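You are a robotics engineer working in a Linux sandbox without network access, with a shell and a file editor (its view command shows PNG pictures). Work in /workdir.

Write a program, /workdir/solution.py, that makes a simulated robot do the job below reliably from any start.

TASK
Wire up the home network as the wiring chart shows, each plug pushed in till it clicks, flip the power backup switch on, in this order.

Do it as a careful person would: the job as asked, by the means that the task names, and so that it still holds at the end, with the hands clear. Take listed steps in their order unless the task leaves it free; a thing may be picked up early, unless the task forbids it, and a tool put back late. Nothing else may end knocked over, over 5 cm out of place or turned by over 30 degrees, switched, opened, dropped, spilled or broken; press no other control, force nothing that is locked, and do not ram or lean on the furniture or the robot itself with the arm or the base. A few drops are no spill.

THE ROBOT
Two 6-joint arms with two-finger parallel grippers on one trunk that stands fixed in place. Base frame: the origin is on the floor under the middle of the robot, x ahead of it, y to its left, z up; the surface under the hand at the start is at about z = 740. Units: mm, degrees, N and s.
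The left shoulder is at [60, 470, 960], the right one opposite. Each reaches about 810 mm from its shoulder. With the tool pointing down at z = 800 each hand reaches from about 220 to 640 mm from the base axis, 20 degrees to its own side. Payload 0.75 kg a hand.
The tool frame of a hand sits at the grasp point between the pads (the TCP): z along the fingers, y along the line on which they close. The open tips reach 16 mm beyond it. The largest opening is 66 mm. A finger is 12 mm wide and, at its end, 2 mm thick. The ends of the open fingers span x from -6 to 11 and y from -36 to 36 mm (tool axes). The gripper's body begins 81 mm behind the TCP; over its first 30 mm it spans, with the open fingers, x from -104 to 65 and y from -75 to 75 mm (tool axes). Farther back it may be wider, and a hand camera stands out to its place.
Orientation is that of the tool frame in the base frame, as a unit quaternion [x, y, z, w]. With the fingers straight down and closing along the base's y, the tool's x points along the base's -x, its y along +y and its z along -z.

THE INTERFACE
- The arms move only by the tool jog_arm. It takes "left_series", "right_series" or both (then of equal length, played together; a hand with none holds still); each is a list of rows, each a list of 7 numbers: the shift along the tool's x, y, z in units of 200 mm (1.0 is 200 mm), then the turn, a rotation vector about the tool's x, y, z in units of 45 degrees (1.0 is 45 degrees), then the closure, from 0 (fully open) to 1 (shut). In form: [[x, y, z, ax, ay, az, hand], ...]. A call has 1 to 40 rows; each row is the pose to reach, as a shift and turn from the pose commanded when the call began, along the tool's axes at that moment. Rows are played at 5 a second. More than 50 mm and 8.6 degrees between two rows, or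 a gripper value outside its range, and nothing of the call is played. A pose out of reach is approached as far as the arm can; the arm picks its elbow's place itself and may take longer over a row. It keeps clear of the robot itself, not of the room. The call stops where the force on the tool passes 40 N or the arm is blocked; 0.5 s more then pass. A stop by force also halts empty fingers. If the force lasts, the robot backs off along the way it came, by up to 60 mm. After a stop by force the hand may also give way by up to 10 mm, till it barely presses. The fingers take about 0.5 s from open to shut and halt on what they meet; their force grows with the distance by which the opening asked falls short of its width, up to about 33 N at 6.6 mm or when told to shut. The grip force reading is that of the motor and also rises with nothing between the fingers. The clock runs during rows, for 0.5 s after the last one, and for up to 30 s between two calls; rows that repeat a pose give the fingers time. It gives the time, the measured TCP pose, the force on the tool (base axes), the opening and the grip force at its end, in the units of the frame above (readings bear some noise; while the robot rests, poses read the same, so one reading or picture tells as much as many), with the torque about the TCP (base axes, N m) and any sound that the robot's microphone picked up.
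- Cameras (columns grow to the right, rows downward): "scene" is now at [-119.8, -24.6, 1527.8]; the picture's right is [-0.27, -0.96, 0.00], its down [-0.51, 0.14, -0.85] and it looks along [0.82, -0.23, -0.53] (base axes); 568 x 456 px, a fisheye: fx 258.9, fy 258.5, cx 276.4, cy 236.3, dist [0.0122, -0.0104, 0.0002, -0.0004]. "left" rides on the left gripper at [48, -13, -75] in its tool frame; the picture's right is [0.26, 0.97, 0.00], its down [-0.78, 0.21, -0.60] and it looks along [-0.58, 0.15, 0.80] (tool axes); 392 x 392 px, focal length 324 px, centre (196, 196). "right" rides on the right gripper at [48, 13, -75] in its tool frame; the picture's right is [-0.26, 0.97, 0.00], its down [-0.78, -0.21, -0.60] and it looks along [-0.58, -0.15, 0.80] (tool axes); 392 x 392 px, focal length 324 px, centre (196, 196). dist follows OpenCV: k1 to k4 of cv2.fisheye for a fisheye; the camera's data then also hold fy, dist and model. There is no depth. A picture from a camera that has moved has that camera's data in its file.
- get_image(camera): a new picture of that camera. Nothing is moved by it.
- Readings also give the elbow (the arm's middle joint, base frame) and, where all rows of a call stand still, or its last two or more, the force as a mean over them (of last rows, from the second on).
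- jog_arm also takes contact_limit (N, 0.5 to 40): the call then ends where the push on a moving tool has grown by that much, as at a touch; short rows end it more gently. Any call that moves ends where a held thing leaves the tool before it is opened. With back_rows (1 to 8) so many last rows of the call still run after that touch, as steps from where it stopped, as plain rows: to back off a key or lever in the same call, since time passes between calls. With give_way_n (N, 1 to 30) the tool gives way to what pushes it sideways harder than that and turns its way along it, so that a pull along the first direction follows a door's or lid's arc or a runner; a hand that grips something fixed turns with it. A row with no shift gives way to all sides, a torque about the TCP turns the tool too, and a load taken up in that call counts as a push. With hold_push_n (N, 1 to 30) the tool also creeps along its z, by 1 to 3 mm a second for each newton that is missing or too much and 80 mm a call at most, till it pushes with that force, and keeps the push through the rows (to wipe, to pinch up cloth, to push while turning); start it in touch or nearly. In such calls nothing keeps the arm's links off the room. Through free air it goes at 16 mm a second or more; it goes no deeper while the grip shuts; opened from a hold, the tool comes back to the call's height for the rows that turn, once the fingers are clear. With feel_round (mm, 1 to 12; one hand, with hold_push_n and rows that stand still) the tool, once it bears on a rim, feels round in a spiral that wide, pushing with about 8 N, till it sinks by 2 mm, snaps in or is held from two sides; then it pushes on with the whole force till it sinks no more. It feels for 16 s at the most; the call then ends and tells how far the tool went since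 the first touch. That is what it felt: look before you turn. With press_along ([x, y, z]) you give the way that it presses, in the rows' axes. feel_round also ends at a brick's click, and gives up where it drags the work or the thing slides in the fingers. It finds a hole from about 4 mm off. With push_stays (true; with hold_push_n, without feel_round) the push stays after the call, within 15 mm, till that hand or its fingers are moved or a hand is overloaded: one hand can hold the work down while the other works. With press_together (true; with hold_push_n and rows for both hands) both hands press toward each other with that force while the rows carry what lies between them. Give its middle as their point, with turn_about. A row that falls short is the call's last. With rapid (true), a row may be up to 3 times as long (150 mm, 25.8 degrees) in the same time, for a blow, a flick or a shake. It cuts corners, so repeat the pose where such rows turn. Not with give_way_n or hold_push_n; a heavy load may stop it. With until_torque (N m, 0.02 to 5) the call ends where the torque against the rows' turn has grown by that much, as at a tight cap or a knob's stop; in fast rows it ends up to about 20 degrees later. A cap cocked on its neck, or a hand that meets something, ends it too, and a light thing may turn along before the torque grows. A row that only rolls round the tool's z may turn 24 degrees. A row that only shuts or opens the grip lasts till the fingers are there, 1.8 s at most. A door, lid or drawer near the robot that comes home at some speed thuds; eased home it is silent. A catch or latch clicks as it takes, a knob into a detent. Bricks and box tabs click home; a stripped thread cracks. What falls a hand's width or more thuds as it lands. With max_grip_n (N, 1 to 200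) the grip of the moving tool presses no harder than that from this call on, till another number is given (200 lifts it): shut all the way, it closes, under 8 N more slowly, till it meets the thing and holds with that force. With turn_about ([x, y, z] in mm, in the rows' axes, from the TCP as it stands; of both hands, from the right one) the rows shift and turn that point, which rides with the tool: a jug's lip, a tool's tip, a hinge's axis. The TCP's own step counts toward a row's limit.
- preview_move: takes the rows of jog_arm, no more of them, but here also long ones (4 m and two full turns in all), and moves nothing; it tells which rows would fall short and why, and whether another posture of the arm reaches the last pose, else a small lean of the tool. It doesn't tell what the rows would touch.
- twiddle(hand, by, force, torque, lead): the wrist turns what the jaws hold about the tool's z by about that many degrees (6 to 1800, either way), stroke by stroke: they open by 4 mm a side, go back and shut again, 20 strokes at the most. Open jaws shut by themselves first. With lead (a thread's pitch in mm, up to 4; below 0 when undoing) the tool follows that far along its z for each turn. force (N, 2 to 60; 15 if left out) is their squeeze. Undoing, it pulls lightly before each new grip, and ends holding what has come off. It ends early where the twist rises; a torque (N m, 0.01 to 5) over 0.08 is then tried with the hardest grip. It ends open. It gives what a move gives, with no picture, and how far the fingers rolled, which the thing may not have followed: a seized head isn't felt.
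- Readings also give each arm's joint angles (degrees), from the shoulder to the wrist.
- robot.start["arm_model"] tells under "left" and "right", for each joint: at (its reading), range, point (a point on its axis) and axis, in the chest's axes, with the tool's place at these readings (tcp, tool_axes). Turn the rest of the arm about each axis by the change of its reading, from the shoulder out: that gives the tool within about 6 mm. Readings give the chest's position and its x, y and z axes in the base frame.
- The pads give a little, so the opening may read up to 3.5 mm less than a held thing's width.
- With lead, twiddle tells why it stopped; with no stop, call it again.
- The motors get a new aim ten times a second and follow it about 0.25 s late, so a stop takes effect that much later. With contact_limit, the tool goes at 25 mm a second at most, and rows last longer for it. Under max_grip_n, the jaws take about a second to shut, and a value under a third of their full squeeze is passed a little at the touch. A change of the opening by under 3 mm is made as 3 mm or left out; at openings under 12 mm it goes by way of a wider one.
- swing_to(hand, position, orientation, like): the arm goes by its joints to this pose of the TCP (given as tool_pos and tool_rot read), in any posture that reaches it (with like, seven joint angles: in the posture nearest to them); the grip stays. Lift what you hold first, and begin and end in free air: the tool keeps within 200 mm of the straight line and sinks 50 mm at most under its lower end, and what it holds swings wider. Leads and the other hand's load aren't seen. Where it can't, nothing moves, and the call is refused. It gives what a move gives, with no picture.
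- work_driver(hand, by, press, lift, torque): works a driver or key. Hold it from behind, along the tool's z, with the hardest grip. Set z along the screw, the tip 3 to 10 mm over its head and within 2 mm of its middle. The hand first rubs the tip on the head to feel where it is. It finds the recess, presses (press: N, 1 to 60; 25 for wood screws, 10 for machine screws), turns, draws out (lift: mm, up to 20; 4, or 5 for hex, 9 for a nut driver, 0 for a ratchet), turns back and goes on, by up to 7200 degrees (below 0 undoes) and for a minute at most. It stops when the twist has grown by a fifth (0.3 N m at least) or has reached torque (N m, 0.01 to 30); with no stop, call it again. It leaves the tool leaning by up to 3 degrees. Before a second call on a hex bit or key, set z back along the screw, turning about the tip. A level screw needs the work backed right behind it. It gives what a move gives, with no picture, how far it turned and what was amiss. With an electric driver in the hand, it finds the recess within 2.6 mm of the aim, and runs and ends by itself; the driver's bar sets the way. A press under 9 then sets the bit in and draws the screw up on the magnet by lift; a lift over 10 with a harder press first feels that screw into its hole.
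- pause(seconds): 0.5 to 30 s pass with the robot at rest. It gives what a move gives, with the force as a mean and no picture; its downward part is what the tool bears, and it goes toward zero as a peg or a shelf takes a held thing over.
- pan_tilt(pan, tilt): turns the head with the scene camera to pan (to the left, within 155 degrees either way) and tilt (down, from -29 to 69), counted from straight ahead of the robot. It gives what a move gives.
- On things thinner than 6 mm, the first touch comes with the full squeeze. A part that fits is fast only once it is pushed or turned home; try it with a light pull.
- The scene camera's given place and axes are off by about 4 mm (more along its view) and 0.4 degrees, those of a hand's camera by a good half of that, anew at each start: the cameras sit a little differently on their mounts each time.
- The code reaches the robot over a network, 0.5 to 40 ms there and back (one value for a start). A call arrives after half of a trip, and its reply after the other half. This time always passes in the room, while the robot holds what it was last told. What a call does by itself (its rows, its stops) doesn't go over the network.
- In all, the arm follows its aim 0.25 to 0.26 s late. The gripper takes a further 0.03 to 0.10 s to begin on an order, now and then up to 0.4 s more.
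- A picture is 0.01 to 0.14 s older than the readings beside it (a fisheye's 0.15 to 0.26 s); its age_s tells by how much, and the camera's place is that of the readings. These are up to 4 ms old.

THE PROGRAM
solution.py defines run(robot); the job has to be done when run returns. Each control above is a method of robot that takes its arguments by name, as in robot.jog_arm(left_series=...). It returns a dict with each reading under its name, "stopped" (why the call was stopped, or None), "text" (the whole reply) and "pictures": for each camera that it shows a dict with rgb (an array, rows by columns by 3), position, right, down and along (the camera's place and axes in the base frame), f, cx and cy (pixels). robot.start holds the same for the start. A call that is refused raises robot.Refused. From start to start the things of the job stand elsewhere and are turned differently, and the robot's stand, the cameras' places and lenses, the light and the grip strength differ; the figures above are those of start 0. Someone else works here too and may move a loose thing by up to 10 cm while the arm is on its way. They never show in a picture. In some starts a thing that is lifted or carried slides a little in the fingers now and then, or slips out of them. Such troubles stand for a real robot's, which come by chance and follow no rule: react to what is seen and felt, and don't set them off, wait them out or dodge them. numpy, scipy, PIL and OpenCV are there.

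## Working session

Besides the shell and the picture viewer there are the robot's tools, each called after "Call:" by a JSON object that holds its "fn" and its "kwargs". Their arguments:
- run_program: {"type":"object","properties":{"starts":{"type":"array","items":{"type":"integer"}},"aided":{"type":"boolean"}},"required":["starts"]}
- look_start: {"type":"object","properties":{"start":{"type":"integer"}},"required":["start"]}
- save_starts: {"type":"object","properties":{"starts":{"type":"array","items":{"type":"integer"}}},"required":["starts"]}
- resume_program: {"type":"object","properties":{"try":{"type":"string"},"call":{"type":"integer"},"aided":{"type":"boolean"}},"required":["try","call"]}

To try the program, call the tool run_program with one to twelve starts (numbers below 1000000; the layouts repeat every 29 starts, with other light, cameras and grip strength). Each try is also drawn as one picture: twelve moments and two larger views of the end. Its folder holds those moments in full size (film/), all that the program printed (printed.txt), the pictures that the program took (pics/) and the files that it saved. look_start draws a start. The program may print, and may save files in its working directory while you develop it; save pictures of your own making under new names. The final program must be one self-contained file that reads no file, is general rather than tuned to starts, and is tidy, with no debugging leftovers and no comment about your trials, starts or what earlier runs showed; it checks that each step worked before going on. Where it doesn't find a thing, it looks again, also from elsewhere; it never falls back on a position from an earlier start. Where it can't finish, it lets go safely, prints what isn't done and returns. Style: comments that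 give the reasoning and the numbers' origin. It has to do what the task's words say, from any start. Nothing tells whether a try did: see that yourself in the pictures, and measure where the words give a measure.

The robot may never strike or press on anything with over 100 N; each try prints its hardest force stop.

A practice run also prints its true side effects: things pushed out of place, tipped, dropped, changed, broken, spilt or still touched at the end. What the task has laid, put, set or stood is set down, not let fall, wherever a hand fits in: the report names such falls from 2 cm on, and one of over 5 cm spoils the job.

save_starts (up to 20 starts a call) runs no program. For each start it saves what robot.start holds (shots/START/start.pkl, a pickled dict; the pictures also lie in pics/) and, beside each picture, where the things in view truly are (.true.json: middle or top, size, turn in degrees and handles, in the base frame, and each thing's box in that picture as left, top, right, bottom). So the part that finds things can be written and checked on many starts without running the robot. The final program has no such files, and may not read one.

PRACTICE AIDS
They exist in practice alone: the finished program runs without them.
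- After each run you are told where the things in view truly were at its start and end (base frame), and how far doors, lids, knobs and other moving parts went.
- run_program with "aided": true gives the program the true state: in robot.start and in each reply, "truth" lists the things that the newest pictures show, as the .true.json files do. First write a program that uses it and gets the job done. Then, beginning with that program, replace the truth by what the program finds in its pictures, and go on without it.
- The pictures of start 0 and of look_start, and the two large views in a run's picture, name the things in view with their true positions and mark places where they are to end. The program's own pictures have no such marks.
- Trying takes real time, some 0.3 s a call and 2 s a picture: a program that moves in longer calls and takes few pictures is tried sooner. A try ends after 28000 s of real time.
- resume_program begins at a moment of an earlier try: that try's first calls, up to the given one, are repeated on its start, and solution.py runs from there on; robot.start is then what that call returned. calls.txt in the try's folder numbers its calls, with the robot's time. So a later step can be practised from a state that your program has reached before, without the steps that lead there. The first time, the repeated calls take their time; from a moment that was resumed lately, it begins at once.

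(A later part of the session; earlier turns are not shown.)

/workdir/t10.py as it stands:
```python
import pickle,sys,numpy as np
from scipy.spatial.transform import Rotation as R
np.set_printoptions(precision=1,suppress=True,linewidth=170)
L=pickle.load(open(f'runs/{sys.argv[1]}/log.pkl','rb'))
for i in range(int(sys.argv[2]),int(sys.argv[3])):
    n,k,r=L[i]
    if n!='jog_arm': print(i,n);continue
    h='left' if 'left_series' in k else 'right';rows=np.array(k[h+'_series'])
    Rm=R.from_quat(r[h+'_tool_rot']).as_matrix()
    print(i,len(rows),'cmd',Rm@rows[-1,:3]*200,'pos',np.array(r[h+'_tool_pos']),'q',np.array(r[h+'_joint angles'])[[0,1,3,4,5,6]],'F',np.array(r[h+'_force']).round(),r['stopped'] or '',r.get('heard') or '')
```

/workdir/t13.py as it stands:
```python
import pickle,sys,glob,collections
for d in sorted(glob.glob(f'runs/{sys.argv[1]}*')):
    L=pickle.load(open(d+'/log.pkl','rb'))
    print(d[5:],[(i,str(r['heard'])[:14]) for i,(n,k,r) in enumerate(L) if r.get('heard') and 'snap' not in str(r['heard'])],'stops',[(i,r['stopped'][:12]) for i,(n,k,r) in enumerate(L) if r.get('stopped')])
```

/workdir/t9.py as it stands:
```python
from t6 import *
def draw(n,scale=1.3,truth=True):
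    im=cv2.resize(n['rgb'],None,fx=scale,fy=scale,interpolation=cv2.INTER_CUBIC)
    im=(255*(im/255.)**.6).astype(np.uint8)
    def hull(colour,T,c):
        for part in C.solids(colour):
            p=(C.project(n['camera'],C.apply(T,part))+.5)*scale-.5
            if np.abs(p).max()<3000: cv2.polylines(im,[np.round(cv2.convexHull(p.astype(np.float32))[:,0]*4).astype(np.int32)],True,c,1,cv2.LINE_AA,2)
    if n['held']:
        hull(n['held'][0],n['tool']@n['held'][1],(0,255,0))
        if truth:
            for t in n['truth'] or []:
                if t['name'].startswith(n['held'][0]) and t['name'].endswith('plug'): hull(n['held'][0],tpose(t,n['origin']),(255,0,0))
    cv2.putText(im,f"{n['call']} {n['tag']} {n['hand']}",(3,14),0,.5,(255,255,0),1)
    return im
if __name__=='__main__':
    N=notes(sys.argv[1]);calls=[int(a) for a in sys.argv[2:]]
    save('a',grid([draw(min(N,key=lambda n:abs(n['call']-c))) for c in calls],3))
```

Call:
{"fn": "run_program", "kwargs": {"starts": [0,5,7,1,2,3,6,8], "aided": true}}

```text
start 0: the program ran to its end; ended at 385 s after 262 calls; force stops 0; side effects: net black lead b is still touched; picture: runs/025_start0/film.png
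truly, at the start (base frame, mm): yellow network lead middle [392.0, 312.0, 743.0]; yellow network plug middle [526.0, 315.0, 746.0], turned -99.0 degrees; yellow network plug middle [515.0, 254.0, 746.0], turned -102.0 degrees; orange power lead middle [365.0, 107.0, 743.0]; orange power plug middle [456.0, 146.0, 746.0], turned -84.0 degrees; orange power plug middle [462.0, 85.0, 746.0], turned -84.0 degrees; black power lead middle [297.0, 338.0, 745.0]; black power plug middle [392.0, 361.0, 746.0], turned -91.0 degrees; black power plug middle [387.0, 338.0, 750.0], turned -71.0 degrees; blue network lead middle [290.0, -149.0, 743.0]; blue network plug middle [398.0, -131.0, 746.0], turned -97.0 degrees; blue network plug middle [391.0, -192.0, 746.0], turned -97.0 degrees; purple usb lead middle [396.0, -240.0, 743.0]; purple usb plug middle [505.0, -246.0, 745.0], turned -111.0 degrees; green audio lead middle [390.0, -56.0, 743.0]; green audio plug middle [507.0, -28.0, 745.0], turned -91.0 degrees
truly, at the end (base frame, mm): yellow network lead middle [426.0, 249.0, 760.0]; yellow network plug middle [535.0, 107.0, 780.0], turned -91.0 degrees; orange power lead middle [365.0, 107.0, 743.0]; orange power plug middle [456.0, 146.0, 746.0], turned -84.0 degrees; orange power plug middle [462.0, 85.0, 746.0], turned -84.0 degrees; black power lead middle [254.0, 411.0, 748.0]; black power plug middle [314.0, 329.0, 761.0], turned -125.0 degrees; blue network lead middle [290.0, -149.0, 743.0]; blue network plug middle [398.0, -131.0, 746.0], turned -97.0 degrees; purple usb lead middle [396.0, -240.0, 743.0]; green audio lead middle [390.0, -56.0, 743.0]; green audio plug middle [507.0, -28.0, 745.0], turned -91.0 degrees; power backup switch middle [606.0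, 245.0, 811.0], turned to -11.0 degrees (shut -11.0, open 11.0); memory module middle [400.0, -615.0, 769.0], turned -90.0 degrees; memory module middle [444.0, -615.0, 769.0], turned -90.0 degrees; blue tape gun middle [412.0, 614.0, 769.0], turned 10.0 degrees
truly, parts that move: power backup switch turns from -11 (shut) to 11 (open) degrees: -11 at the start, -11 to -11 on the way, -11 at the end
black plug: the left hand fell short of its aim
black plug: the left hand fell short of its aim
Setback: the left hand fell short of its aim
Stopped: the left hand fell short of its aim
The hand could not be withdrawn: the left hand fell short of its aim
Not done: black lead to power backup 12V, black lead to router 12V, orange lead to modem 9V, orange lead to power backup 9V, blue lead to router LAN 1, blue lead to mini computer LAN, purple lead to mini computer USB, purple lead to desktop disk USB, green lead to mini computer AUDIO, green lead to desk speaker IN, power backup switch

start 5: the program ran to its end; ended at 1344 s after 945 calls; force stops 0; side effects: none; picture: runs/025_start5/film.png
truly, at the start (base frame, mm): yellow network lead middle [353.0, 287.0, 743.0]; yellow network plug middle [478.0, 337.0, 746.0], turned -81.0 degrees; yellow network plug middle [487.0, 276.0, 746.0], turned -82.0 degrees; orange power lead middle [368.0, 43.0, 743.0]; orange power plug middle [450.0, 99.0, 746.0], turned -74.0 degrees; orange power plug middle [467.0, 39.0, 746.0], turned -74.0 degrees; black power lead middle [285.0, 312.0, 744.0]; black power plug middle [369.0, 364.0, 746.0], turned -76.0 degrees; black power plug middle [384.0, 303.0, 746.0], turned -77.0 degrees; blue network lead middle [303.0, -78.0, 743.0]; blue network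 plug middle [406.0, -118.0, 746.0], turned -127.0 degrees; blue network plug middle [368.0, -167.0, 746.0], turned -127.0 degrees; purple usb lead middle [394.0, -274.0, 743.0]; purple usb plug middle [502.0, -282.0, 745.0], turned -110.0 degrees; green audio lead middle [389.0, -77.0, 748.0]; green audio plug middle [499.0, -29.0, 745.0], turned -82.0 degrees
truly, at the end (base frame, mm): yellow network lead middle [426.0, 248.0, 759.0]; orange power lead middle [441.0, 307.0, 765.0]; orange power plug middle [533.0, 270.0, 779.0], turned -90.0 degrees; black power lead middle [441.0, 186.0, 767.0]; blue network lead middle [433.0, 8.0, 761.0]; purple usb lead middle [434.0, -153.0, 761.0]; green audio lead middle [453.0, -228.0, 767.0]; green audio plug middle [536.0, -307.0, 780.0], turned -90.0 degrees; power backup switch middle [606.0, 245.0, 811.0], turned to 11.0 degrees (shut -11.0, open 11.0); memory module middle [400.0, -615.0, 769.0], turned -90.0 degrees; memory module middle [444.0, -615.0, 769.0], turned -90.0 degrees; blue tape gun middle [412.0, 614.0, 769.0], turned 10.0 degrees; network card middle [484.0, -612.0, 778.0], turned -90.0 degrees; graphics card middle [540.0, -614.0, 782.0], turned -90.0 degrees; slotted foam holder middle [518.0, -615.0, 754.0], turned -90.0 degrees; disk drive middle [588.0, -615.0, 786.0], turned -90.0 degrees
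truly, parts that move: power backup switch turns from -11 (shut) to 11 (open) degrees: -11 at the start, -11 to 11 on the way, 11 at the end
green plug: the fingers closed to 0.0 mm on the plug
All leads are plugged in and the switch is on.

start 7: the program ran to its end; ended at 1359 s after 941 calls; force stops 0; side effects: none; picture: runs/025_start7/film.png
truly, at the start (base frame, mm): yellow network lead middle [376.0, 317.0, 743.0]; yellow network plug middle [503.0, 276.0, 746.0], turned -120.0 degrees; yellow network plug middle [472.0, 222.0, 746.0], turned -119.0 degrees; orange power lead middle [323.0, 87.0, 745.0]; orange power plug middle [413.0, 126.0, 746.0], turned -86.0 degrees; orange power plug middle [419.0, 63.0, 746.0], turned -85.0 degrees; black power lead middle [300.0, 279.0, 744.0]; black power plug middle [383.0, 333.0, 746.0], turned -82.0 degrees; black power plug middle [402.0, 241.0, 746.0], turned -95.0 degrees; blue network lead middle [413.0, -137.0, 743.0]; blue network plug middle [520.0, -111.0, 746.0], turned -93.0 degrees; blue network plug middle [517.0, -173.0, 746.0], turned -92.0 degrees; purple usb lead middle [256.0, -278.0, 743.0]; purple usb plug middle [361.0, -251.0, 745.0], turned -92.0 degrees; purple usb plug middle [358.0, -313.0, 745.0], turned -92.0 degrees; green audio lead middle [362.0, 32.0, 743.0]
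truly, at the end (base frame, mm): yellow network lead middle [426.0, 248.0, 759.0]; orange power lead middle [441.0, 306.0, 768.0]; orange power plug middle [534.0, 270.0, 780.0], turned -90.0 degrees; black power lead middle [441.0, 186.0, 766.0]; blue network lead middle [433.0, 9.0, 761.0]; purple usb lead middle [434.0, -153.0, 761.0]; green audio lead middle [429.0, -213.0, 771.0]; green audio plug middle [536.0, -307.0, 780.0], turned -90.0 degrees; power backup switch middle [606.0, 245.0, 811.0], turned to 10.9 degrees (shut -11.0, open 11.0); memory module middle [400.0, -615.0, 769.0], turned -90.0 degrees; memory module middle [444.0, -615.0, 769.0], turned -90.0 degrees; blue tape gun middle [412.0, 614.0, 769.0], turned 10.0 degrees; network card middle [484.0, -612.0, 778.0], turned -90.0 degrees; graphics card middle [540.0, -614.0, 782.0], turned -90.0 degrees; slotted foam holder middle [518.0, -615.0, 754.0], turned -90.0 degrees; disk drive middle [588.0, -615.0, 786.0], turned -90.0 degrees
truly, parts that move: power backup switch turns from -11 (shut) to 11 (open) degrees: -11 at the start, -11 to 10.9 on the way, 10.9 at the end
All leads are plugged in and the switch is on.

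start 1: the program ran to its end; ended at 1312 s after 906 calls; force stops 0; side effects: none; picture: runs/025_start1/film.png
truly, at the start (base frame, mm): yellow network lead middle [300.0, 190.0, 743.0]; yellow network plug middle [422.0, 249.0, 746.0], turned -78.0 degrees; yellow network plug middle [435.0, 188.0, 746.0], turned -78.0 degrees; orange power lead middle [364.0, 115.0, 743.0]; orange power plug middle [456.0, 150.0, 746.0], turned -87.0 degrees; orange power plug middle [459.0, 88.0, 746.0], turned -87.0 degrees; black power lead middle [386.0, 343.0, 743.0]; black power plug middle [469.0, 396.0, 746.0], turned -76.0 degrees; black power plug middle [484.0, 336.0, 746.0], turned -76.0 degrees; blue network lead middle [330.0, -161.0, 743.0]; blue network plug middle [441.0, -163.0, 746.0], turned -107.0 degrees; blue network plug middle [422.0, -222.0, 746.0], turned -107.0 degrees; purple usb lead middle [392.0, -340.0, 743.0]; purple usb plug middle [475.0, -270.0, 745.0], turned -66.0 degrees; purple usb plug middle [500.0, -327.0, 745.0], turned -66.0 degrees; green audio lead middle [304.0, -13.0, 743.0]
truly, at the end (base frame, mm): yellow network lead middle [426.0, 249.0, 759.0]; orange power lead middle [441.0, 306.0, 766.0]; orange power plug middle [534.0, 270.0, 780.0], turned -90.0 degrees; black power lead middle [441.0, 188.0, 765.0]; blue network lead middle [433.0, 8.0, 761.0]; purple usb lead middle [434.0, -152.0, 761.0]; green audio lead middle [427.0, -221.0, 761.0]; power backup switch middle [606.0, 245.0, 811.0], turned to 11.0 degrees (shut -11.0, open 11.0); memory module middle [400.0, -615.0, 769.0], turned -90.0 degrees; memory module middle [444.0, -615.0, 769.0], turned -90.0 degrees; blue tape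 gun middle [412.0, 614.0, 769.0], turned 10.0 degrees; network card middle [484.0, -612.0, 778.0], turned -90.0 degrees; graphics card middle [540.0, -614.0, 782.0], turned -90.0 degrees; slotted foam holder middle [518.0, -615.0, 754.0], turned -90.0 degrees; disk drive middle [588.0, -615.0, 786.0], turned -90.0 degrees; disk drive middle [634.0, -615.0, 786.0], turned -90.0 degrees
truly, parts that move: power backup switch turns from -11 (shut) to 11 (open) degrees: -11 at the start, -11 to 11 on the way, 11 at the end
green lead: the left hand was stopped on its way
All leads are plugged in and the switch is on.

start 2: the program ran to its end; ended at 2271 s after 1526 calls; force stops 2, the hardest at 40 N; side effects: none; picture: runs/025_start2/film.png
truly, at the start (base frame, mm): yellow network lead middle [334.0, 132.0, 743.0]; yellow network plug middle [469.0, 127.0, 746.0], turned -106.0 degrees; yellow network plug middle [452.0, 67.0, 746.0], turned -106.0 degrees; orange power lead middle [413.0, 3.0, 743.0]; orange power plug middle [511.0, 14.0, 746.0], turned -102.0 degrees; orange power plug middle [499.0, -47.0, 746.0], turned -102.0 degrees; black power lead middle [419.0, 359.0, 743.0]; black power plug middle [517.0, 369.0, 746.0], turned -103.0 degrees; black power plug middle [504.0, 309.0, 746.0], turned -103.0 degrees; blue network lead middle [324.0, -277.0, 743.0]; blue network plug middle [430.0, -245.0, 746.0], turned -90.0 degrees; blue network plug middle [430.0, -307.0, 746.0], turned -90.0 degrees; purple usb lead middle [404.0, -394.0, 743.0]; purple usb plug middle [495.0, -335.0, 745.0], turned -74.0 degrees; purple usb plug middle [513.0, -395.0, 745.0], turned -74.0 degrees; green audio lead middle [387.0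, -126.0, 743.0]
truly, at the end (base frame, mm): yellow network lead middle [428.0, 150.0, 761.0]; orange power lead middle [441.0, 207.0, 764.0]; orange power plug middle [533.0, 170.0, 779.0], turned -90.0 degrees; black power lead middle [451.0, 78.0, 778.0]; blue network lead middle [433.0, -92.0, 761.0]; purple usb lead middle [434.0, -253.0, 761.0]; purple usb plug middle [533.0, -315.0, 780.0], turned -90.0 degrees; green audio lead middle [427.0, -321.0, 762.0]; green audio plug middle [536.0, -407.0, 780.0], turned -90.0 degrees; power backup switch middle [606.0, 145.0, 811.0], turned to 11.0 degrees (shut -11.0, open 11.0); blue tape gun middle [412.0, 514.0, 769.0], turned 10.0 degrees; memory module middle [400.0, -715.0, 769.0], turned -90.0 degrees; memory module middle [444.0, -715.0, 769.0], turned -90.0 degrees; network card middle [484.0, -712.0, 778.0], turned -90.0 degrees; graphics card middle [540.0, -714.0, 782.0], turned -90.0 degrees; brown carton back bottom flap middle [289.0, 765.0, 751.0], turned to 0.0 degrees (shut 90.0, open 0.0)
truly, parts that move: power backup switch turns from -11 (shut) to 11 (open) degrees: -11 at the start, -11 to 11 on the way, 11 at the end; brown carton back bottom flap turns from 90 (shut) to 0 (open) degrees: 0 at the start, 0 to 0 on the way, 0 at the end; brown carton back wall turns from 90 (shut) to 0 (open) degrees: 178 at the start, 178 to 178 on the way, 178 at the end; brown carton back top flap turns from 90 (shut) to 0 (open) degrees: 0 at the start, 0 to 0 on the way, 0 at the end
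black plug: the fingers closed to 14.6 mm on the plug
black plug: the fingers closed to 14.9 mm on the plug
black plug: the fingers closed to 14.9 mm on the plug
black plug: the fingers closed to 14.9 mm on the plug
black plug: the fingers closed to 14.9 mm on the plug
black plug: the plug is no longer where it was
black plug: the fingers closed to 14.9 mm on the plug
black plug: the plug is no longer where it was
black plug: the plug would not go in
black plug: the plug would not go in
All leads are plugged in and the switch is on.

start 3: the program ran to its end; ended at 1574 s after 1073 calls; force stops 0; side effects: none; picture: runs/025_start3/film.png
truly, at the start (base frame, mm): yellow network lead middle [316.0, 170.0, 743.0]; yellow network plug middle [448.0, 197.0, 746.0], turned -92.0 degrees; yellow network plug middle [447.0, 135.0, 746.0], turned -92.0 degrees; orange power lead middle [416.0, -25.0, 743.0]; orange power plug middle [477.0, 52.0, 746.0], turned -56.0 degrees; orange power plug middle [511.0, 1.0, 746.0], turned -56.0 degrees; black power lead middle [385.0, 285.0, 743.0]; black power plug middle [480.0, 313.0, 746.0], turned -92.0 degrees; black power plug middle [478.0, 251.0, 746.0], turned -92.0 degrees; blue network lead middle [413.0, -236.0, 744.0]; blue network plug middle [510.0, -222.0, 746.0], turned -111.0 degrees; blue network plug middle [520.0, -291.0, 746.0], turned -103.0 degrees; purple usb lead middle [265.0, -336.0, 743.0]; purple usb plug middle [367.0, -300.0, 745.0], turned -87.0 degrees; purple usb plug middle [370.0, -362.0, 745.0], turned -87.0 degrees; green audio lead middle [385.0, -176.0, 744.0]
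truly, at the end (base frame, mm): yellow network lead middle [426.0, 197.0, 758.0]; orange power lead middle [441.0, 256.0, 765.0]; orange power plug middle [534.0, 220.0, 779.0], turned -90.0 degrees; black power lead middle [441.0, 133.0, 771.0]; blue network lead middle [433.0, -47.0, 762.0]; purple usb lead middle [434.0, -203.0, 761.0]; green audio lead middle [428.0, -266.0, 762.0]; green audio plug middle [536.0, -357.0, 780.0], turned 90.0 degrees; power backup switch middle [606.0, 195.0, 811.0], turned to 11.0 degrees (shut -11.0, open 11.0); blue tape gun middle [412.0, 564.0, 769.0], turned 10.0 degrees; memory module middle [400.0, -665.0, 769.0], turned -90.0 degrees; memory module middle [444.0, -665.0, 769.0], turned -90.0 degrees; network card middle [484.0, -662.0, 778.0], turned -90.0 degrees; graphics card middle [540.0, -664.0, 782.0], turned -90.0 degrees; slotted foam holder middle [518.0, -665.0, 754.0], turned -90.0 degrees; disk drive middle [588.0, -665.0, 786.0], turned -90.0 degrees
truly, parts that move: power backup switch turns from -11 (shut) to 11 (open) degrees: -11 at the start, -11 to 11 on the way, 11 at the end
All leads are plugged in and the switch is on.

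start 6: the program ran to its end; ended at 1243 s after 857 calls; force stops 0; side effects: none; picture: runs/025_start6/film.png
truly, at the start (base frame, mm): yellow network lead middle [324.0, 202.0, 743.0]; yellow network plug middle [441.0, 268.0, 746.0], turned -74.0 degrees; yellow network plug middle [458.0, 208.0, 746.0], turned -74.0 degrees; orange power lead middle [431.0, 59.0, 743.0]; orange power plug middle [495.0, 134.0, 746.0], turned -58.0 degrees; orange power plug middle [528.0, 81.0, 746.0], turned -58.0 degrees; black power lead middle [405.0, 384.0, 743.0]; black power plug middle [503.0, 402.0, 746.0], turned -61.0 degrees; blue network lead middle [282.0, -44.0, 743.0]; blue network plug middle [392.0, -25.0, 746.0], turned -97.0 degrees; blue network plug middle [382.0, -90.0, 749.0], turned -98.0 degrees; purple usb lead middle [306.0, -293.0, 743.0]; purple usb plug middle [413.0, -276.0, 745.0], turned -98.0 degrees; purple usb plug middle [405.0, -338.0, 745.0], turned -98.0 degrees; green audio lead middle [393.0, -136.0, 743.0]; green audio plug middle [485.0, -58.0, 745.0], turned -64.0 degrees
truly, at the end (base frame, mm): yellow network lead middle [427.0, 248.0, 756.0]; orange power lead middle [441.0, 307.0, 764.0]; orange power plug middle [533.0, 270.0, 779.0], turned -90.0 degrees; black power lead middle [469.0, 148.0, 763.0]; blue network lead middle [433.0, 9.0, 760.0]; purple usb lead middle [434.0, -154.0, 761.0]; green audio lead middle [427.0, -221.0, 761.0]; power backup switch middle [606.0, 245.0, 811.0], turned to 10.9 degrees (shut -11.0, open 11.0); memory module middle [400.0, -615.0, 769.0], turned -90.0 degrees; memory module middle [444.0, -615.0, 769.0], turned -90.0 degrees; blue tape gun middle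 [412.0, 614.0, 769.0], turned 10.0 degrees; network card middle [484.0, -612.0, 778.0], turned -90.0 degrees; graphics card middle [540.0, -614.0, 782.0], turned -90.0 degrees; slotted foam holder middle [518.0, -615.0, 754.0], turned -90.0 degrees; disk drive middle [588.0, -615.0, 786.0], turned -90.0 degrees; disk drive middle [634.0, -615.0, 786.0], turned -90.0 degrees
truly, parts that move: power backup switch turns from -11 (shut) to 11 (open) degrees: -11 at the start, -11 to 10.9 on the way, 10.9 at the end
All leads are plugged in and the switch is on.

start 8: the program ran to its end; ended at 341 s after 233 calls; force stops 0; side effects: net black lead b is still touched; picture: runs/025_start8/film.png
truly, at the start (base frame, mm): yellow network lead middle [346.0, 201.0, 743.0]; yellow network plug middle [476.0, 234.0, 746.0], turned -89.0 degrees; yellow network plug middle [477.0, 172.0, 746.0], turned -89.0 degrees; orange power lead middle [373.0, 56.0, 743.0]; orange power plug middle [463.0, 96.0, 746.0], turned -83.0 degrees; orange power plug middle [470.0, 35.0, 746.0], turned -83.0 degrees; black power lead middle [335.0, 399.0, 743.0]; black power plug middle [431.0, 425.0, 746.0], turned -93.0 degrees; black power plug middle [428.0, 363.0, 746.0], turned -93.0 degrees; blue network lead middle [301.0, -115.0, 743.0]; blue network plug middle [411.0, -105.0, 746.0], turned -101.0 degrees; blue network plug middle [399.0, -166.0, 746.0], turned -101.0 degrees; purple usb lead middle [315.0, -260.0, 743.0]; purple usb plug middle [424.0, -259.0, 745.0], turned -106.0 degrees; purple usb plug middle [407.0, -318.0, 745.0], turned -106.0 degrees; green audio lead middle [395.0, -74.0, 743.0]
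truly, at the end (base frame, mm): yellow network lead middle [426.0, 248.0, 759.0]; yellow network plug middle [535.0, 389.0, 780.0], turned -90.0 degrees; orange power lead middle [373.0, 56.0, 743.0]; black power lead middle [292.0, 439.0, 745.0]; black power plug middle [396.0, 428.0, 746.0], turned -114.0 degrees; black power plug middle [357.0, 368.0, 756.0], turned -115.0 degrees; blue network lead middle [301.0, -115.0, 743.0]; purple usb lead middle [315.0, -260.0, 743.0]; purple usb plug middle [424.0, -259.0, 745.0], turned -106.0 degrees; purple usb plug middle [407.0, -318.0, 745.0], turned -106.0 degrees; green audio lead middle [395.0, -74.0, 743.0]; power backup switch middle [606.0, 245.0, 811.0], turned to -11.0 degrees (shut -11.0, open 11.0); blue tape gun middle [412.0, 614.0, 769.0], turned 10.0 degrees; memory module middle [400.0, -615.0, 769.0], turned -90.0 degrees; memory module middle [444.0, -615.0, 769.0], turned -90.0 degrees; network card middle [484.0, -612.0, 778.0], turned -90.0 degrees
truly, parts that move: power backup switch turns from -11 (shut) to 11 (open) degrees: -11 at the start, -11 to -11 on the way, -11 at the end
black plug: the left hand fell short of its aim
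Setback: the left hand fell short of its aim
Stopped: the left hand fell short of its aim
The hand could not be withdrawn: the left hand fell short of its aim
Not done: black lead to power backup 12V, black lead to router 12V, orange lead to modem 9V, orange lead to power backup 9V, blue lead to router LAN 1, blue lead to mini computer LAN, purple lead to mini computer USB, purple lead to desktop disk USB, green lead to mini computer AUDIO, green lead to desk speaker IN, power backup switch
```

```bash
cd /workdir; python tr.py 025 | cut -c1-200; python t13.py 025
```

```text
025_start0 [261] H 2 m 0 b 0
   [212] DRAG black from call 182 left [(-290, 219, -92), (-322, 212, -91), (-327, 365, -141)] -> [(-191, 322, -29), (-236, 239, -41)]
   [215] black [-235 238] yaw -41 x0.2 left p22 66 room [14 14] cov 0 end 1 [-41 1 11] !left hand fell short of its  lay [-230 240] -39
   [244] black [-232 241] yaw -37 x0.0 left p22 66 room [14 14] cov 0 end 1 [-36 1 10] !left hand fell short of its  lay [-230 240] -36 lay [-230 240] -36 lay [-230 240] -36
025_start1 [905] H 12 m 0 b 0
   [208] DRAG black from call 182 left [(-218, 232, -68), (-323, 210, -71), (-325, 352, -118)] -> [(-247, 231, -43), (-187, 292, -37)]
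   [344] DRAG orange from call 317 left [(-245, 36, -102), (-301, 40, -102), (-303, -71, -61)] -> [(-207, 48, 40), (-157, -17, 32)]
   [455] blue [-109 -248] yaw -17 x0.0 right p26 None room [14 14] cov 0 end 1 [-18 2 -4] lay [-170 -48] 55
   [548] SWEEP blue 0 n=5
   [723] DRAG SETBACK the left hand was stopped on its way
   [732] DRAG green from call 706 left [(-319, -76, -101), (-323, -74, -93), (-323, -254, -46)] -> [(-137, -151, -13), (-126, -90, -13)]
   [760] DRAG green from call 733 right [(-312, -64, 49), (-326, -59, 50), (-324, -260, 105)] -> [(-198, -126, 38), (-164, -166, 43)]
   [890] CHECK gr0.2/0.91 pu2.0/0.93 gr2.1/0.91 pu2.2/0.89 bl3.7/0.83 bl0.6/0.97 ye-0.1/0.96 bl0.2/0.82 bl1.9/0.85 or4.5/0.85 or0.5/0.98 ye1.1/0.97 12
   [892] SWITCH False 
   [905] SWITCH True click
025_start2 [1525] H 14 m 2 b 0
   [273] CHECK pop ye0.0/0.00 ye0.0/0.00 ye0.0/0.00 bl6.8/0.88 ye0.8/0.97 2
   [273] SWEEP yellow 0 n=10
   [342] CHECK pop ye0.8/0.64 ye-0.3/0.93 bl0.0/0.00 bl0.0/0.00 bl0.0/0.00 ye0.3/0.95 2
   [345] black [-72 219] yaw -170 x0.0 left p10 None room [14 14] cov 0 end 1 [-168 1 4] lay [-140 312] 166
   [383] black [-131 304] yaw 131 x0.0 left p22 135 room [14 14] cov 0 end 1 [132 9 -15] !fingers closed to 14.6 mm on
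   [413] black [-137 303] yaw 139 x0.0 left p10 None room [14 14] cov 0 end 1 [140 4 -13] !fingers closed to 14.9 mm on
   [443] black [-137 303] yaw 137 x0.0 left p22 135 room [14 14] cov 0 end 1 [137 4 -10] !fingers closed to 14.9 mm on
   [473] black [-137 303] yaw 135 x0.0 left p22 135 room [14 14] cov 0 end 1 [134 9 -23] !fingers closed to 14.9 mm on
   [503] black [-138 301] yaw 133 x0.0 left p22 135 room [14 14] cov 0 end 1 [133 3 -13] !fingers closed to 14.9 mm on
   [529] black [-139 300] yaw 133 x0.0 left p22 135 room [14 14] cov 0 end 1 !plug is no longer where it w
   [552] black [-147 291] yaw 138 x0.0 left p0 None room [14 14] cov 0 end 1 [139 3 -15] lay [-130 312] 130
   [590] black [-131 310] yaw 131 x0.0 left p22 135 room [14 14] cov 0 end 1 [131 4 -9] !fingers closed to 14.9 mm on
   [620] black [-132 311] yaw 132 x0.8 left p30 66 room [14 14] cov 0 end 1 !plug is no longer where it w
   [647] black [-133 258] yaw 172 x0.0 left p22 135 room [4 0] cov 0 end 1 [176 9 20] s s !plug would not go in lay [-130 312] 138
   [822] black [-112 222] yaw 64 x0.0 left p22 135 room [14 14] cov 0 end 2 [63 -11 -5] s s !plug would not go in lay [-220 240] 101
   [1022] DRAG orange from call 993 left [(-195, 28, -105), (-324, 62, -103), (-322, -18, -74)] -> [(-173, -28, 9), (-193, 58, 18)]
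   [1390] DRAG green from call 1363 right [(-233, -75, 68), (-323, -45, 70), (-326, -278, 130)] -> [(-169, -166, 43), (-229, -120, 46)]
   [1512] CHECK gr0.7/0.90 pu2.6/0.93 gr1.8/0.93 pu2.3/0.91 bl1.7/0.94 bl1.4/0.96 ye0.4/0.95 bl4.0/0.95 bl3.8/0.91 or2.3/0.80 or0.5/0.95 ye0.6/0.99 12
   [1514] SWITCH False 
   [1525] SWITCH True click
025_start3 [1072] H 14 m 1 b 1
   [316] DRAG orange from call 291 right [(-190, -79, 120), (-254, -117, 120), (-254, -117, 120)] -> [(-99, -67, 34), (-160, 1, 42)]
   [376] orange [-141 66] yaw -59 x0.0 left p22 None room [3 0] cov 3 end 2 [-59 0 0] lay [-190 48] -77
   [415] CHECK pop ye0.0/0.99 or0.3/0.97 bl2.6/0.85 bl0.0/0.00 bl0.0/0.00 bl0.0/0.00 bl0.0/0.00 ye0.1/0.96 4
   [415] SWEEP black 0 n=8
   [787] DRAG green from call 759 right [(-226, -24, 65), (-300, 11, 66), (-303, -314, 148)] -> [(-184, -194, 28), (-155, -187, 68)]
   [811] CHECK pop pu2.1/0.91 pu1.6/0.91 bl2.0/0.91 bl0.0/0.00 bl0.0/0.00 bl0.0/0.00 ye-0.3/0.94 bl1.9/0.88 bl2.8/0.87 or3.3/0.88 or0.2/0.97 ye-0.2/0.98 9
   [811] SWEEP blue 0 n=3
   [905] DRAG green from call 871 right [(-280, -278, 142), (-302, -302, 139), (-303, -364, 156)] -> [(-220, -180, 88), (-283, -179, 69)]
   [1053] CHECK gr0.4/0.89 pu2.3/0.94 gr2.5/0.94 pu1.9/0.90 bl2.2/0.95 bl1.4/0.93 ye-0.0/0.95 bl1.8/0.86 bl2.4/0.87 or3.4/0.87 or0.2/0.97 ye-0.2/0.98 12
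   [1055] SWITCH False 
   [1072] SWITCH True click
025_start5 [944] H 12 m 1 b 3
   [321] DRAG orange from call 297 left [(-235, -63, -71), (-278, -74, -71), (-278, -74, -71)] -> [(-126, -71, 14), (-138, 0, 16)]
   [454] DRAG green from call 426 right off [(-234, -167, 103), (-252, -170, 103), (-247, -51, 68)] -> [(-75, -106, -30), (-90, -169, -28)]
   [700] DRAG green from call 670 left [(-253, -57, -116), (-305, -28, -115), (-302, 124, -143)] -> [(-170, -5, -51), (-236, -54, -61)]
   [703] green [-171 -5] yaw -51 x0.1 left p26 None room [14 14] cov 0 end 1 [-51 -1 14] lay [-190 -144] -72
   [733] green [-192 -144] yaw -90 x0.0 right p22 -219 room [14 14] cov 0 end 1 [-91 2 -2] !fingers closed to 0.0 mm on 
   [926] CHECK gr0.5/0.97 pu2.9/0.91 gr1.6/0.96 pu1.5/0.89 bl2.5/0.87 bl1.2/0.95 ye-0.2/0.94 bl1.1/0.84 bl2.0/0.82 or3.9/0.88 or0.5/0.97 ye0.4/0.98 12
   [928] SWITCH False 
   [944] SWITCH True click
025_start6 [856] H 12 m 1 b 0
   [216] DRAG blue from call 186 left off [(-326, -108, -125), (-326, -108, -125), (-303, 12, -165)] -> [(-171, -92, -45), (-214, -137, -46)]
   [345] DRAG orange from call 321 left [(-167, -60, -71), (-248, -96, -71), (-248, -96, -71)] -> [(-117, -9, 22), (-95, -69, 23)]
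   [691] DRAG green from call 661 right [(-230, -251, 115), (-302, -288, 114), (-303, -472, 148)] -> [(-172, -324, 52), (-260, -286, 63)]
   [841] CHECK gr0.4/0.90 pu3.0/0.91 gr1.5/0.96 pu2.4/0.87 bl3.1/0.86 bl0.4/0.97 ye0.2/0.96 bl1.0/0.84 bl1.9/0.85 or4.3/0.86 or0.5/0.96 ye0.9/0.95 12
   [843] SWITCH False 
   [856] SWITCH True click
025_start7 [940] H 12 m 2 b 0
   [209] DRAG black from call 182 left [(-269, 86, -122), (-325, 47, -118), (-324, 17, -109)] -> [(-201, 87, 46), (-241, 127, 46)]
   [340] DRAG orange from call 311 left [(-281, -6, -84), (-300, 2, -84), (-300, -28, -73)] -> [(-168, 40, 12), (-150, -22, 16)]
   [451] blue [-29 -196] yaw -3 x0.0 right p26 None room [14 14] cov 2 end 1 [-3 1 -2] lay [-120 -24] 44
   [741] DRAG green from call 712 left [(-261, -17, -123), (-306, 16, -122), (-302, 138, -142)] -> [(-178, -9, -58), (-241, -41, -61)]
   [744] green [-178 -10] yaw -58 x0.0 left p26 None room [14 14] cov 0 end 1 [-58 0 12] lay [-220 -88] -38
   [924] CHECK gr0.6/0.96 pu2.8/0.92 gr3.0/0.95 pu2.7/0.88 bl2.2/0.91 bl0.3/0.96 ye-0.4/0.97 bl0.7/0.86 bl1.3/0.84 or3.7/0.87 or0.3/0.98 ye0.4/0.97 12
   [926] SWITCH False 
   [940] SWITCH True click
025_start8 [232] H 2 m 0 b 0
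   [48] SWEEP 0 n=13
   [212] DRAG black from call 182 left [(-274, 312, -93), (-300, 313, -93), (-305, 374, -114)] -> [(-189, 277, -27), (-152, 344, -24)]
   [215] black [-189 277] yaw -27 x0.0 left p22 66 room [14 14] cov 0 end 1 [-26 1 11] !left hand fell short of its  lay [-190 280] -25 lay [-190 280] -25 lay [-190 280] -25
025_start0 [] stops []
025_start1 [(901, 'click')] stops [(723, 'stopped in r')]
025_start2 [(227, 'pop'), (302, 'pop'), (1521, 'click')] stops [(701, 'stopped in r'), (927, 'stopped in r')]
025_start3 [(394, 'pop, thud'), (777, 'pop'), (1068, 'click')] stops []
025_start5 [(940, 'click')] stops []
025_start6 [(852, 'click')] stops []
025_start7 [(936, 'click')] stops []
025_start8 [] stops []
```

```bash
cd /workdir; sed -i "s/r\['stopped'\] or '',r.get('heard') or '')/(r['stopped'] or '')[:90],r.get('heard') or '',str(r.get(h+' hand out of reach, approached as far as the arm can',''))[:110])/" t10.py; python t10.py 025_start8 224 233 | cut -c1-260; python t10.py 025_start0 226 234 | cut -c1-260;  python t10.py 025_start1 718 727 | cut -c1-260
```

```text
224 3 cmd [ 2.8 -1.6 -0.7] pos [358.1 357.4 771.8] q [ 17.8  14.6 142.6  60.7   5.4 -69.1] F [-4.  1.  2.]   
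225 3 cmd [ 0.1  0.4 -2. ] pos [359.3 356.4 771.6] q [ 17.7  14.8 142.6  68.9   5.3 -77.2] F [-3. -0.  2.]   
226 3 cmd [ 0.9  0.3 -4.7] pos [360.1 356.9 766.9] q [ 17.5  15.9 142.6  81.6   5.1 -90. ] F [-3.  0.  2.]   
227 3 cmd [ 1.1  0.7 -3.1] pos [364.2 358.3 763.9] q [  17.5   16.9  142.6  107.1    4.5 -115.4] F [-2. -0.  0.]   
228 3 cmd [ 0.2 -0.5 -2.5] pos [364.4 359.4 761.8] q [  17.5   17.4  142.6  114.5    4.5 -123.1] F [-1.  1.  1.]   
229 3 cmd [0. 0. 0.] pos [365.3 358.7 761.8] q [  17.4   17.5  142.6  118.7    4.9 -127.3] F [-0. -1.  4.]   
230 6 cmd [-0.6  4.2 53.6] pos [365.6 358.1 766.6] q [  17.8   16.4  142.6  111.7    4.1 -119.8] F [ 5. -1. -4.]   row 2 (row 2: the arm can't take that pose from this posture; short by 8.0 mm and 1.0 degrees)
231 5 cmd [-7.2  7.9 50.2] pos [361.9 359.7 767.4] q [  17.8   15.8  143.3  108.     3.9 -116.4] F [ 5. -2. -4.]   row 2 (row 2: the arm can't take that pose from this posture; short by 15.0 mm and 3.0 degrees)
232 4 cmd [-7.1  8.  49.4] pos [361.3 361.3 768.8] q [  17.8   15.4  143.4  103.8    3.3 -111.6] F [ 6. -2. -4.]   row 1 (row 1: the arm can't take that pose from this posture; short by 15.0 mm and 3.0 degrees)
226 3 cmd [ 0.5  0.6 -3.7] pos [312.6 315.9 767.2] q [  27.3   13.7  147.2   98.     6.1 -110.2] F [-3.  1.  2.]   
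227 3 cmd [ 0.5  0.2 -2.8] pos [316.5 315.8 765.4] q [  27.2   14.5  147.1  114.8    6.3 -126.9] F [-1. -1.  1.]   
228 3 cmd [-1.  -0.  -3.9] pos [316.9 315.8 762.9] q [  27.2   15.1  147.2  121.7    6.6 -133.6] F [ 1. -0.  1.]   
229 3 cmd [0. 0. 0.] pos [315.9 314.9 762.7] q [  27.1   15.2  147.3  121.6    7.2 -133.7] F [-2.  2.  6.]   
230 6 cmd [ 1.5  2.8 52.3] pos [312.5 315.5 777.5] q [ 27.1  11.2 147.4  80.3   6.5 -92.3] F [ 5. -1. -3.]   row 3 (row 3: the arm can't take that pose from this posture; short by 7.0 mm and 0.0 degrees)
231 3 cmd [-1.   5.6 39.6] pos [307.8 325.  815.7] q [ 27.3   1.  146.9  17.8  14.4 -29.6] F [-2. -0. -6.]   
232 3 cmd [ 4.6  1.6 -8.7] pos [313.7 323.1 814.1] q [ 27.2   2.1 146.2  18.   13.6 -28.2] F [-4.  2.  2.]   
233 4 cmd [  1.   -5.8 -35.6] pos [321.8 314.8 782.2] q [ 26.4  10.8 146.6  82.7   6.6 -93.4] F [ 1. -0.  1.]   
718 3 cmd [-1.6  1.6 -5.7] pos [245.7   1.6 768.3] q [  55.3   39.5  102.7   72.7   36.7 -102.3] F [ 2.  3. 13.]   
719 3 cmd [ 0.1 -0.1  1. ] pos [245.8   1.7 768.3] q [  55.3   39.5  102.8   73.    36.7 -102.6] F [ 3.  2. 13.]   
720 3 cmd [ 0.1 -0.   1. ] pos [245.8   1.7 768.3] q [  55.3   39.5  102.8   73.    36.7 -102.6] F [ 3.  1. 12.]   
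721 3 cmd [ 0.1 -0.   1. ] pos [245.7   1.8 768.3] q [  55.3   39.5  102.8   72.9   36.6 -102.4] F [ 1.  0. 10.]   
722 3 cmd [0. 0. 0.] pos [244.5   1.8 768.3] q [  55.4   39.4  102.8   72.4   36.6 -101.1] F [ 0.  0. 10.]   
723 4 cmd [-0.8 -2.3 31.3] pos [240.5   7.4 776.4] q [ 55.4  37.7 103.5  68.8  37.7 -98.9] F [-2.  1.  0.] stopped in row 4 (left hand): the held thing left the tool; the commanded pose is now the   
724 3 cmd [0. 0. 0.] pos [240.4   8.  776.3] q [ 55.4  37.7 103.5  68.4  37.7 -98.5] F [-2.  1.  0.]   
725 7 cmd [-10.3  -0.7  58.4] pos [232.5   7.1 824.8] q [ 56.2  30.6 104.7  62.8  40.2 -90.2] F [ 4. -6. -4.]   
726 4 cmd [ 0.6 -2.2 36.1] pos [228.5   8.  855.7] q [ 56.4  26.5 104.5  58.5  42.8 -84.3] F [-1.  1. -5.]   
```

```bash
cd /workdir; python tr.py 025_start2 -a | cut -c1-200 | head -12; python t10.py 025_start2 218 232 | cut -c1-200; python t9.py 025_start2 180 192 205 222 275 290
```

```text
025_start2 [1525] H 14 m 2 b 0
   [48] SWEEP 0 n=12
   [78] yellow [-81 142] yaw -16 x0.0 left p23 304 room [14 14] cov 0 end 1 [-16 2 0] m H
   [152] yellow [-95 85] yaw -42 x0.0 left p42 22 room [14 14] cov 0 end 2 [-42 -1 -1] H
   [208] black [-44 324] yaw -13 x0.0 left p30 66 room [14 9] cov 0 end 1 [-12 1 7] H
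   [273] CHECK pop ye0.0/0.00 ye0.0/0.00 ye0.0/0.00 bl6.8/0.88 ye0.8/0.97 2
   [273] SWEEP yellow 0 n=10
   [282] yellow [-33 76] yaw -51 x0.0 left p22 304 room [14 4] cov 0 end 2 [-50 2 -1] H
   [342] CHECK pop ye0.8/0.64 ye-0.3/0.93 bl0.0/0.00 bl0.0/0.00 bl0.0/0.00 ye0.3/0.95 2
   [345] black [-72 219] yaw -170 x0.0 left p10 None room [14 14] cov 0 end 1 [-168 1 4] lay [-140 312] 166
   [383] black [-131 304] yaw 131 x0.0 left p22 135 room [14 14] cov 0 end 1 [132 9 -15] !fingers closed to 14.6 mm on
   [413] black [-137 303] yaw 139 x0.0 left p10 None room [14 14] cov 0 end 1 [140 4 -13] !fingers closed to 14.9 mm on
218 3 cmd [ 1.2  5.5 -7.9] pos [497.1 303.1 777.1] q [ 22.5  28.5 116.7 -39.    5.7  48.7] F [-13.  -5.  10.]   
219 3 cmd [0. 0. 0.] pos [500.3 311.6 775.4] q [ 21.5  28.8 116.6 -44.2   5.8  54.2] F [-7. -3.  7.]   
220 3 cmd [-3.3 -5.1 -3.5] pos [499.3 310.2 773. ] q [ 21.6  29.1 116.5 -41.6   5.8  51.4] F [-4. -0.  7.]   
221 3 cmd [-1.4 -2.1 -4.7] pos [499.9 309.5 767.5] q [ 21.8  30.1 116.1 -47.1   5.8  56.8] F [-2. -1.  5.]   
222 3 cmd [-1.8 -1.7 -2.8] pos [499.5 307.9 765.6] q [ 21.8  30.4 116.2 -48.4   4.9  58. ] F [-0. -2.  2.]   
223 3 cmd [-1.6 -1.  -4.3] pos [498.8 308.  761.3] q [ 21.9  31.  116.3 -54.2   4.6  64.1] F [-0. -2.  2.]   
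224 3 cmd [0. 0. 0.] pos [497.4 304.2 761. ] q [ 22.4  31.1 116.3 -55.1   4.5  65. ] F [ 1. -4.  4.]   
225 6 cmd [-19.9   1.4  20.8] pos [474.6 310.4 767.6] q [ 22.6  27.6 121.7 -73.7   3.7  84.3] F [ 7. -4. -5.]   
226 6 cmd [ 4.6  0.3 48.4] pos [473.1 312.1 806.7] q [ 22.8  20.8 122.1 -30.4   8.5  40.7] F [  6.  -2. -11.]   
227 3 cmd [ 0.   0.3 24.7] pos [472.8 313.4 833.8] q [ 22.8  16.6 121.8 -20.7  12.4  31. ] F [ 0. -0. -5.]  pop 
228 15 cmd [  51.  -260.1  -24.2] pos [476.4  50.  826.6] q [ 53.1  44.7  71.7 -32.7  48.1  72.7] F [-6.  7.  1.]   
229 4 cmd [ -2.7  -3.7 -35.1] pos [476.   44.9 796.3] q [ 53.2  48.1  71.5 -33.6  44.8  75.1] F [ 0. -1.  2.]   
230 get_image
231 3 cmd [18.2  2.5 -2.6] pos [490.1  47.2 789.7] q [ 51.4  50.3  68.  -30.6  45.4  70.1] F [-7.  8.  1.]   
```

View /workdir/v/a.png

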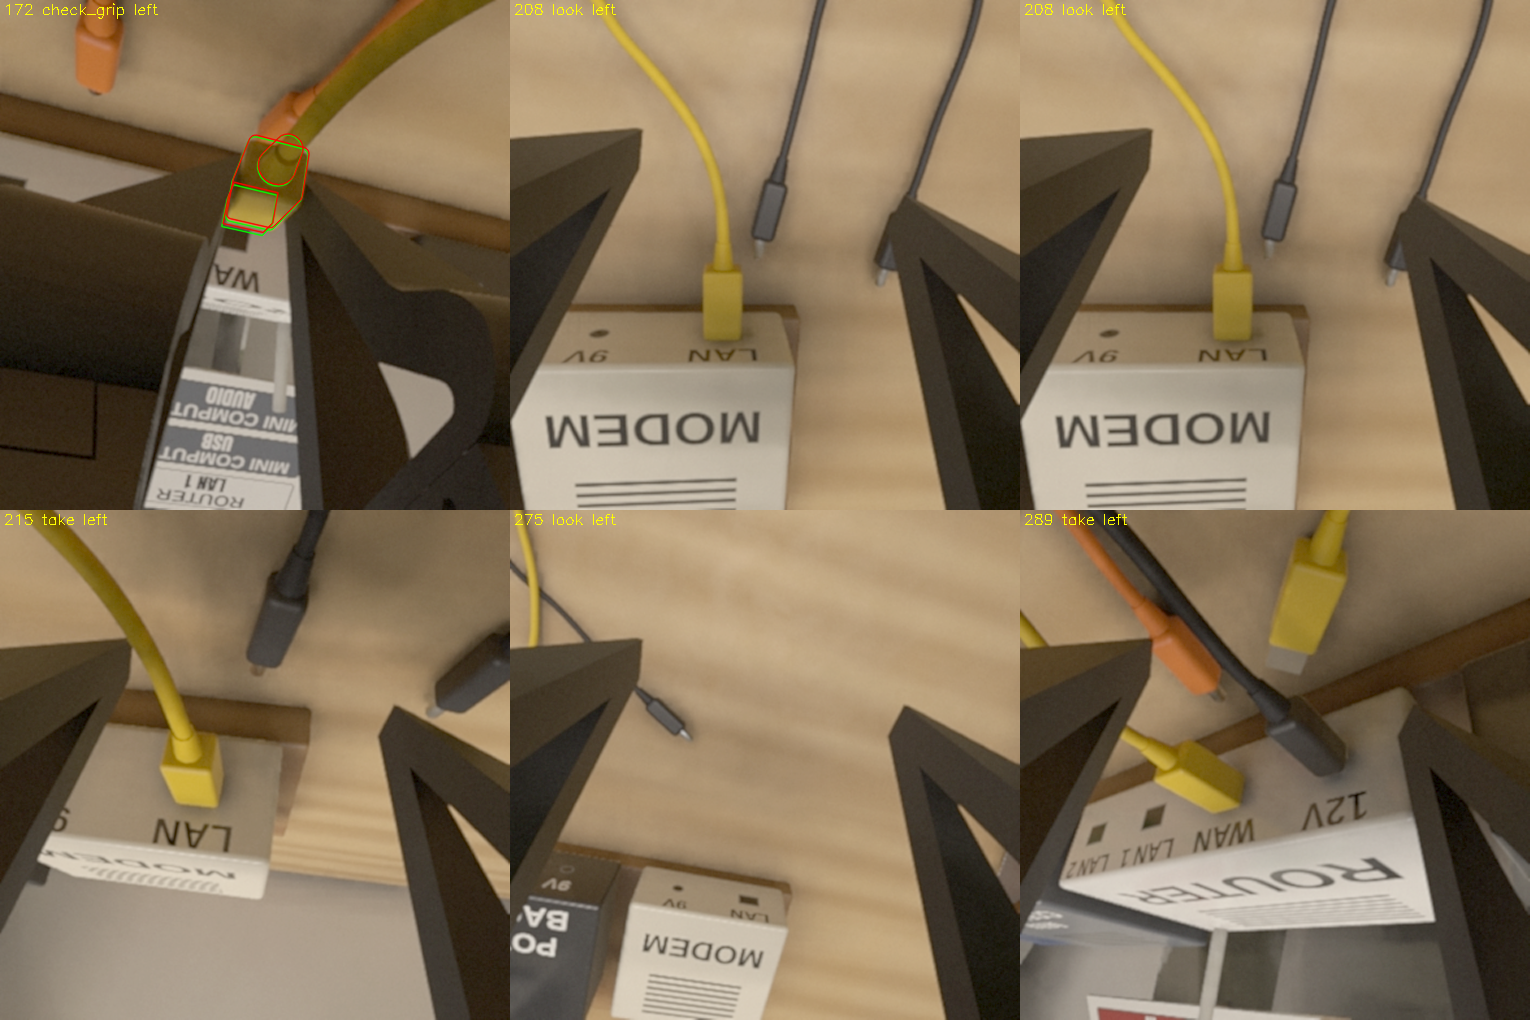

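```bash
cd /workdir; python t9.py 025_start2 383 390 413 647 654 665; grep -A12 "^\[647\]" runs/025_start2/trace.txt | cut -c1-160; grep -A12 "^\[822\]" runs/025_start2/trace.txt | cut -c1-160
```

```text
[647] TAKE black [-133.  258.] yaw 172 cost 1.5 x0.0 left p22 135 room [4 0] cov 0 end 1
[654]   lies [176   9  20] err [  8.7   2.3 -10.   47. ] (('power backup', '12V'), 22)
[669]   held w10.2 d [-0.6  1.8 -0.7 -0.8  1.7] err [ 8.8  1.2 -7.7 46. ]
[702]   push stuck [0. 0.] [0.7 0.8] x 5.5 F21 tilt6
[705]   held w10.2 d [-0.5  1.7 -0.6 -0.6  2.2] err [ 8.5  1.5 -7.6 54. ]
[748]   push stuck [ 0.   -0.75] [-0.3 -0.9] x 6.8 F21 tilt0
[750]   SETBACK the plug would not go in
[750]   lay [-130.  312.] 138
[766] TAKE black [-81. 366.] yaw 55 cost 0.3 x0.0 left p30 66 room [14 14] cov 0 end 1
[773]   lies [55  0  4] err [-0.2  1.2  1.   0. ] (('router', '12V'), 28)
[786]   held w10.5 d [0.3 0.1 0.5 0.2 2. ] err [-0.5 -0.   1.8  4. ]
[811]   push home [0. 0.] [-0.9  0.7] x -0.8 F21 tilt1
[822] TAKE black [-112.  222.] yaw 64 cost 0.2 x0.0 left p22 135 room [14 14] cov 0 end 2
[822] TAKE black [-112.  222.] yaw 64 cost 0.2 x0.0 left p22 135 room [14 14] cov 0 end 2
[829]   lies [ 63 -11  -5] err [ 2.  2. -1. 10.] (('power backup', '12V'), 28)
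[842]   held w10.5 d [ 2.   0.5  2.3 -1.2  2. ] err [ 4.4  0.8 -0.8 10. ]
[890]   push stuck [0. 0.] [-1.5  0.4] x 11.2 F21 tilt0
[893]   held w10.5 d [ 0.7  0.5  0.8 -1.   0.2] err [ 9.6  0.5 -0.9 59. ]
[928]   push stuck [ 0.   -0.75] [-0.8 -0.6] x 9.6 F21 tilt4
[930]   SETBACK the plug would not go in
[930]   lay [-220.  240.] 101
[944] TAKE black [-153.  227.] yaw 38 cost 2.9 x0.0 left p22 135 room [14  0] cov 5 end 2
[951]   lies [39  0 24] err [ 0.6 -0.1  0.8 -2. ] (('power backup', '12V'), 20)
[966]   held w10.5 d [-0.7 -0.2 -0.9  1.5  0.1] err [-0.2  0.1  1.9  2. ]
[990]   push home [0. 0.] [0.8 0.3] x -0.7 F19 tilt0
[1022] DRAG orange from call 993 left  [(-195, 28, -105), (-324, 62, -103), (-322, -18, -74)] -> [(-173, -28, 9), (-193, 58, 18)]
```

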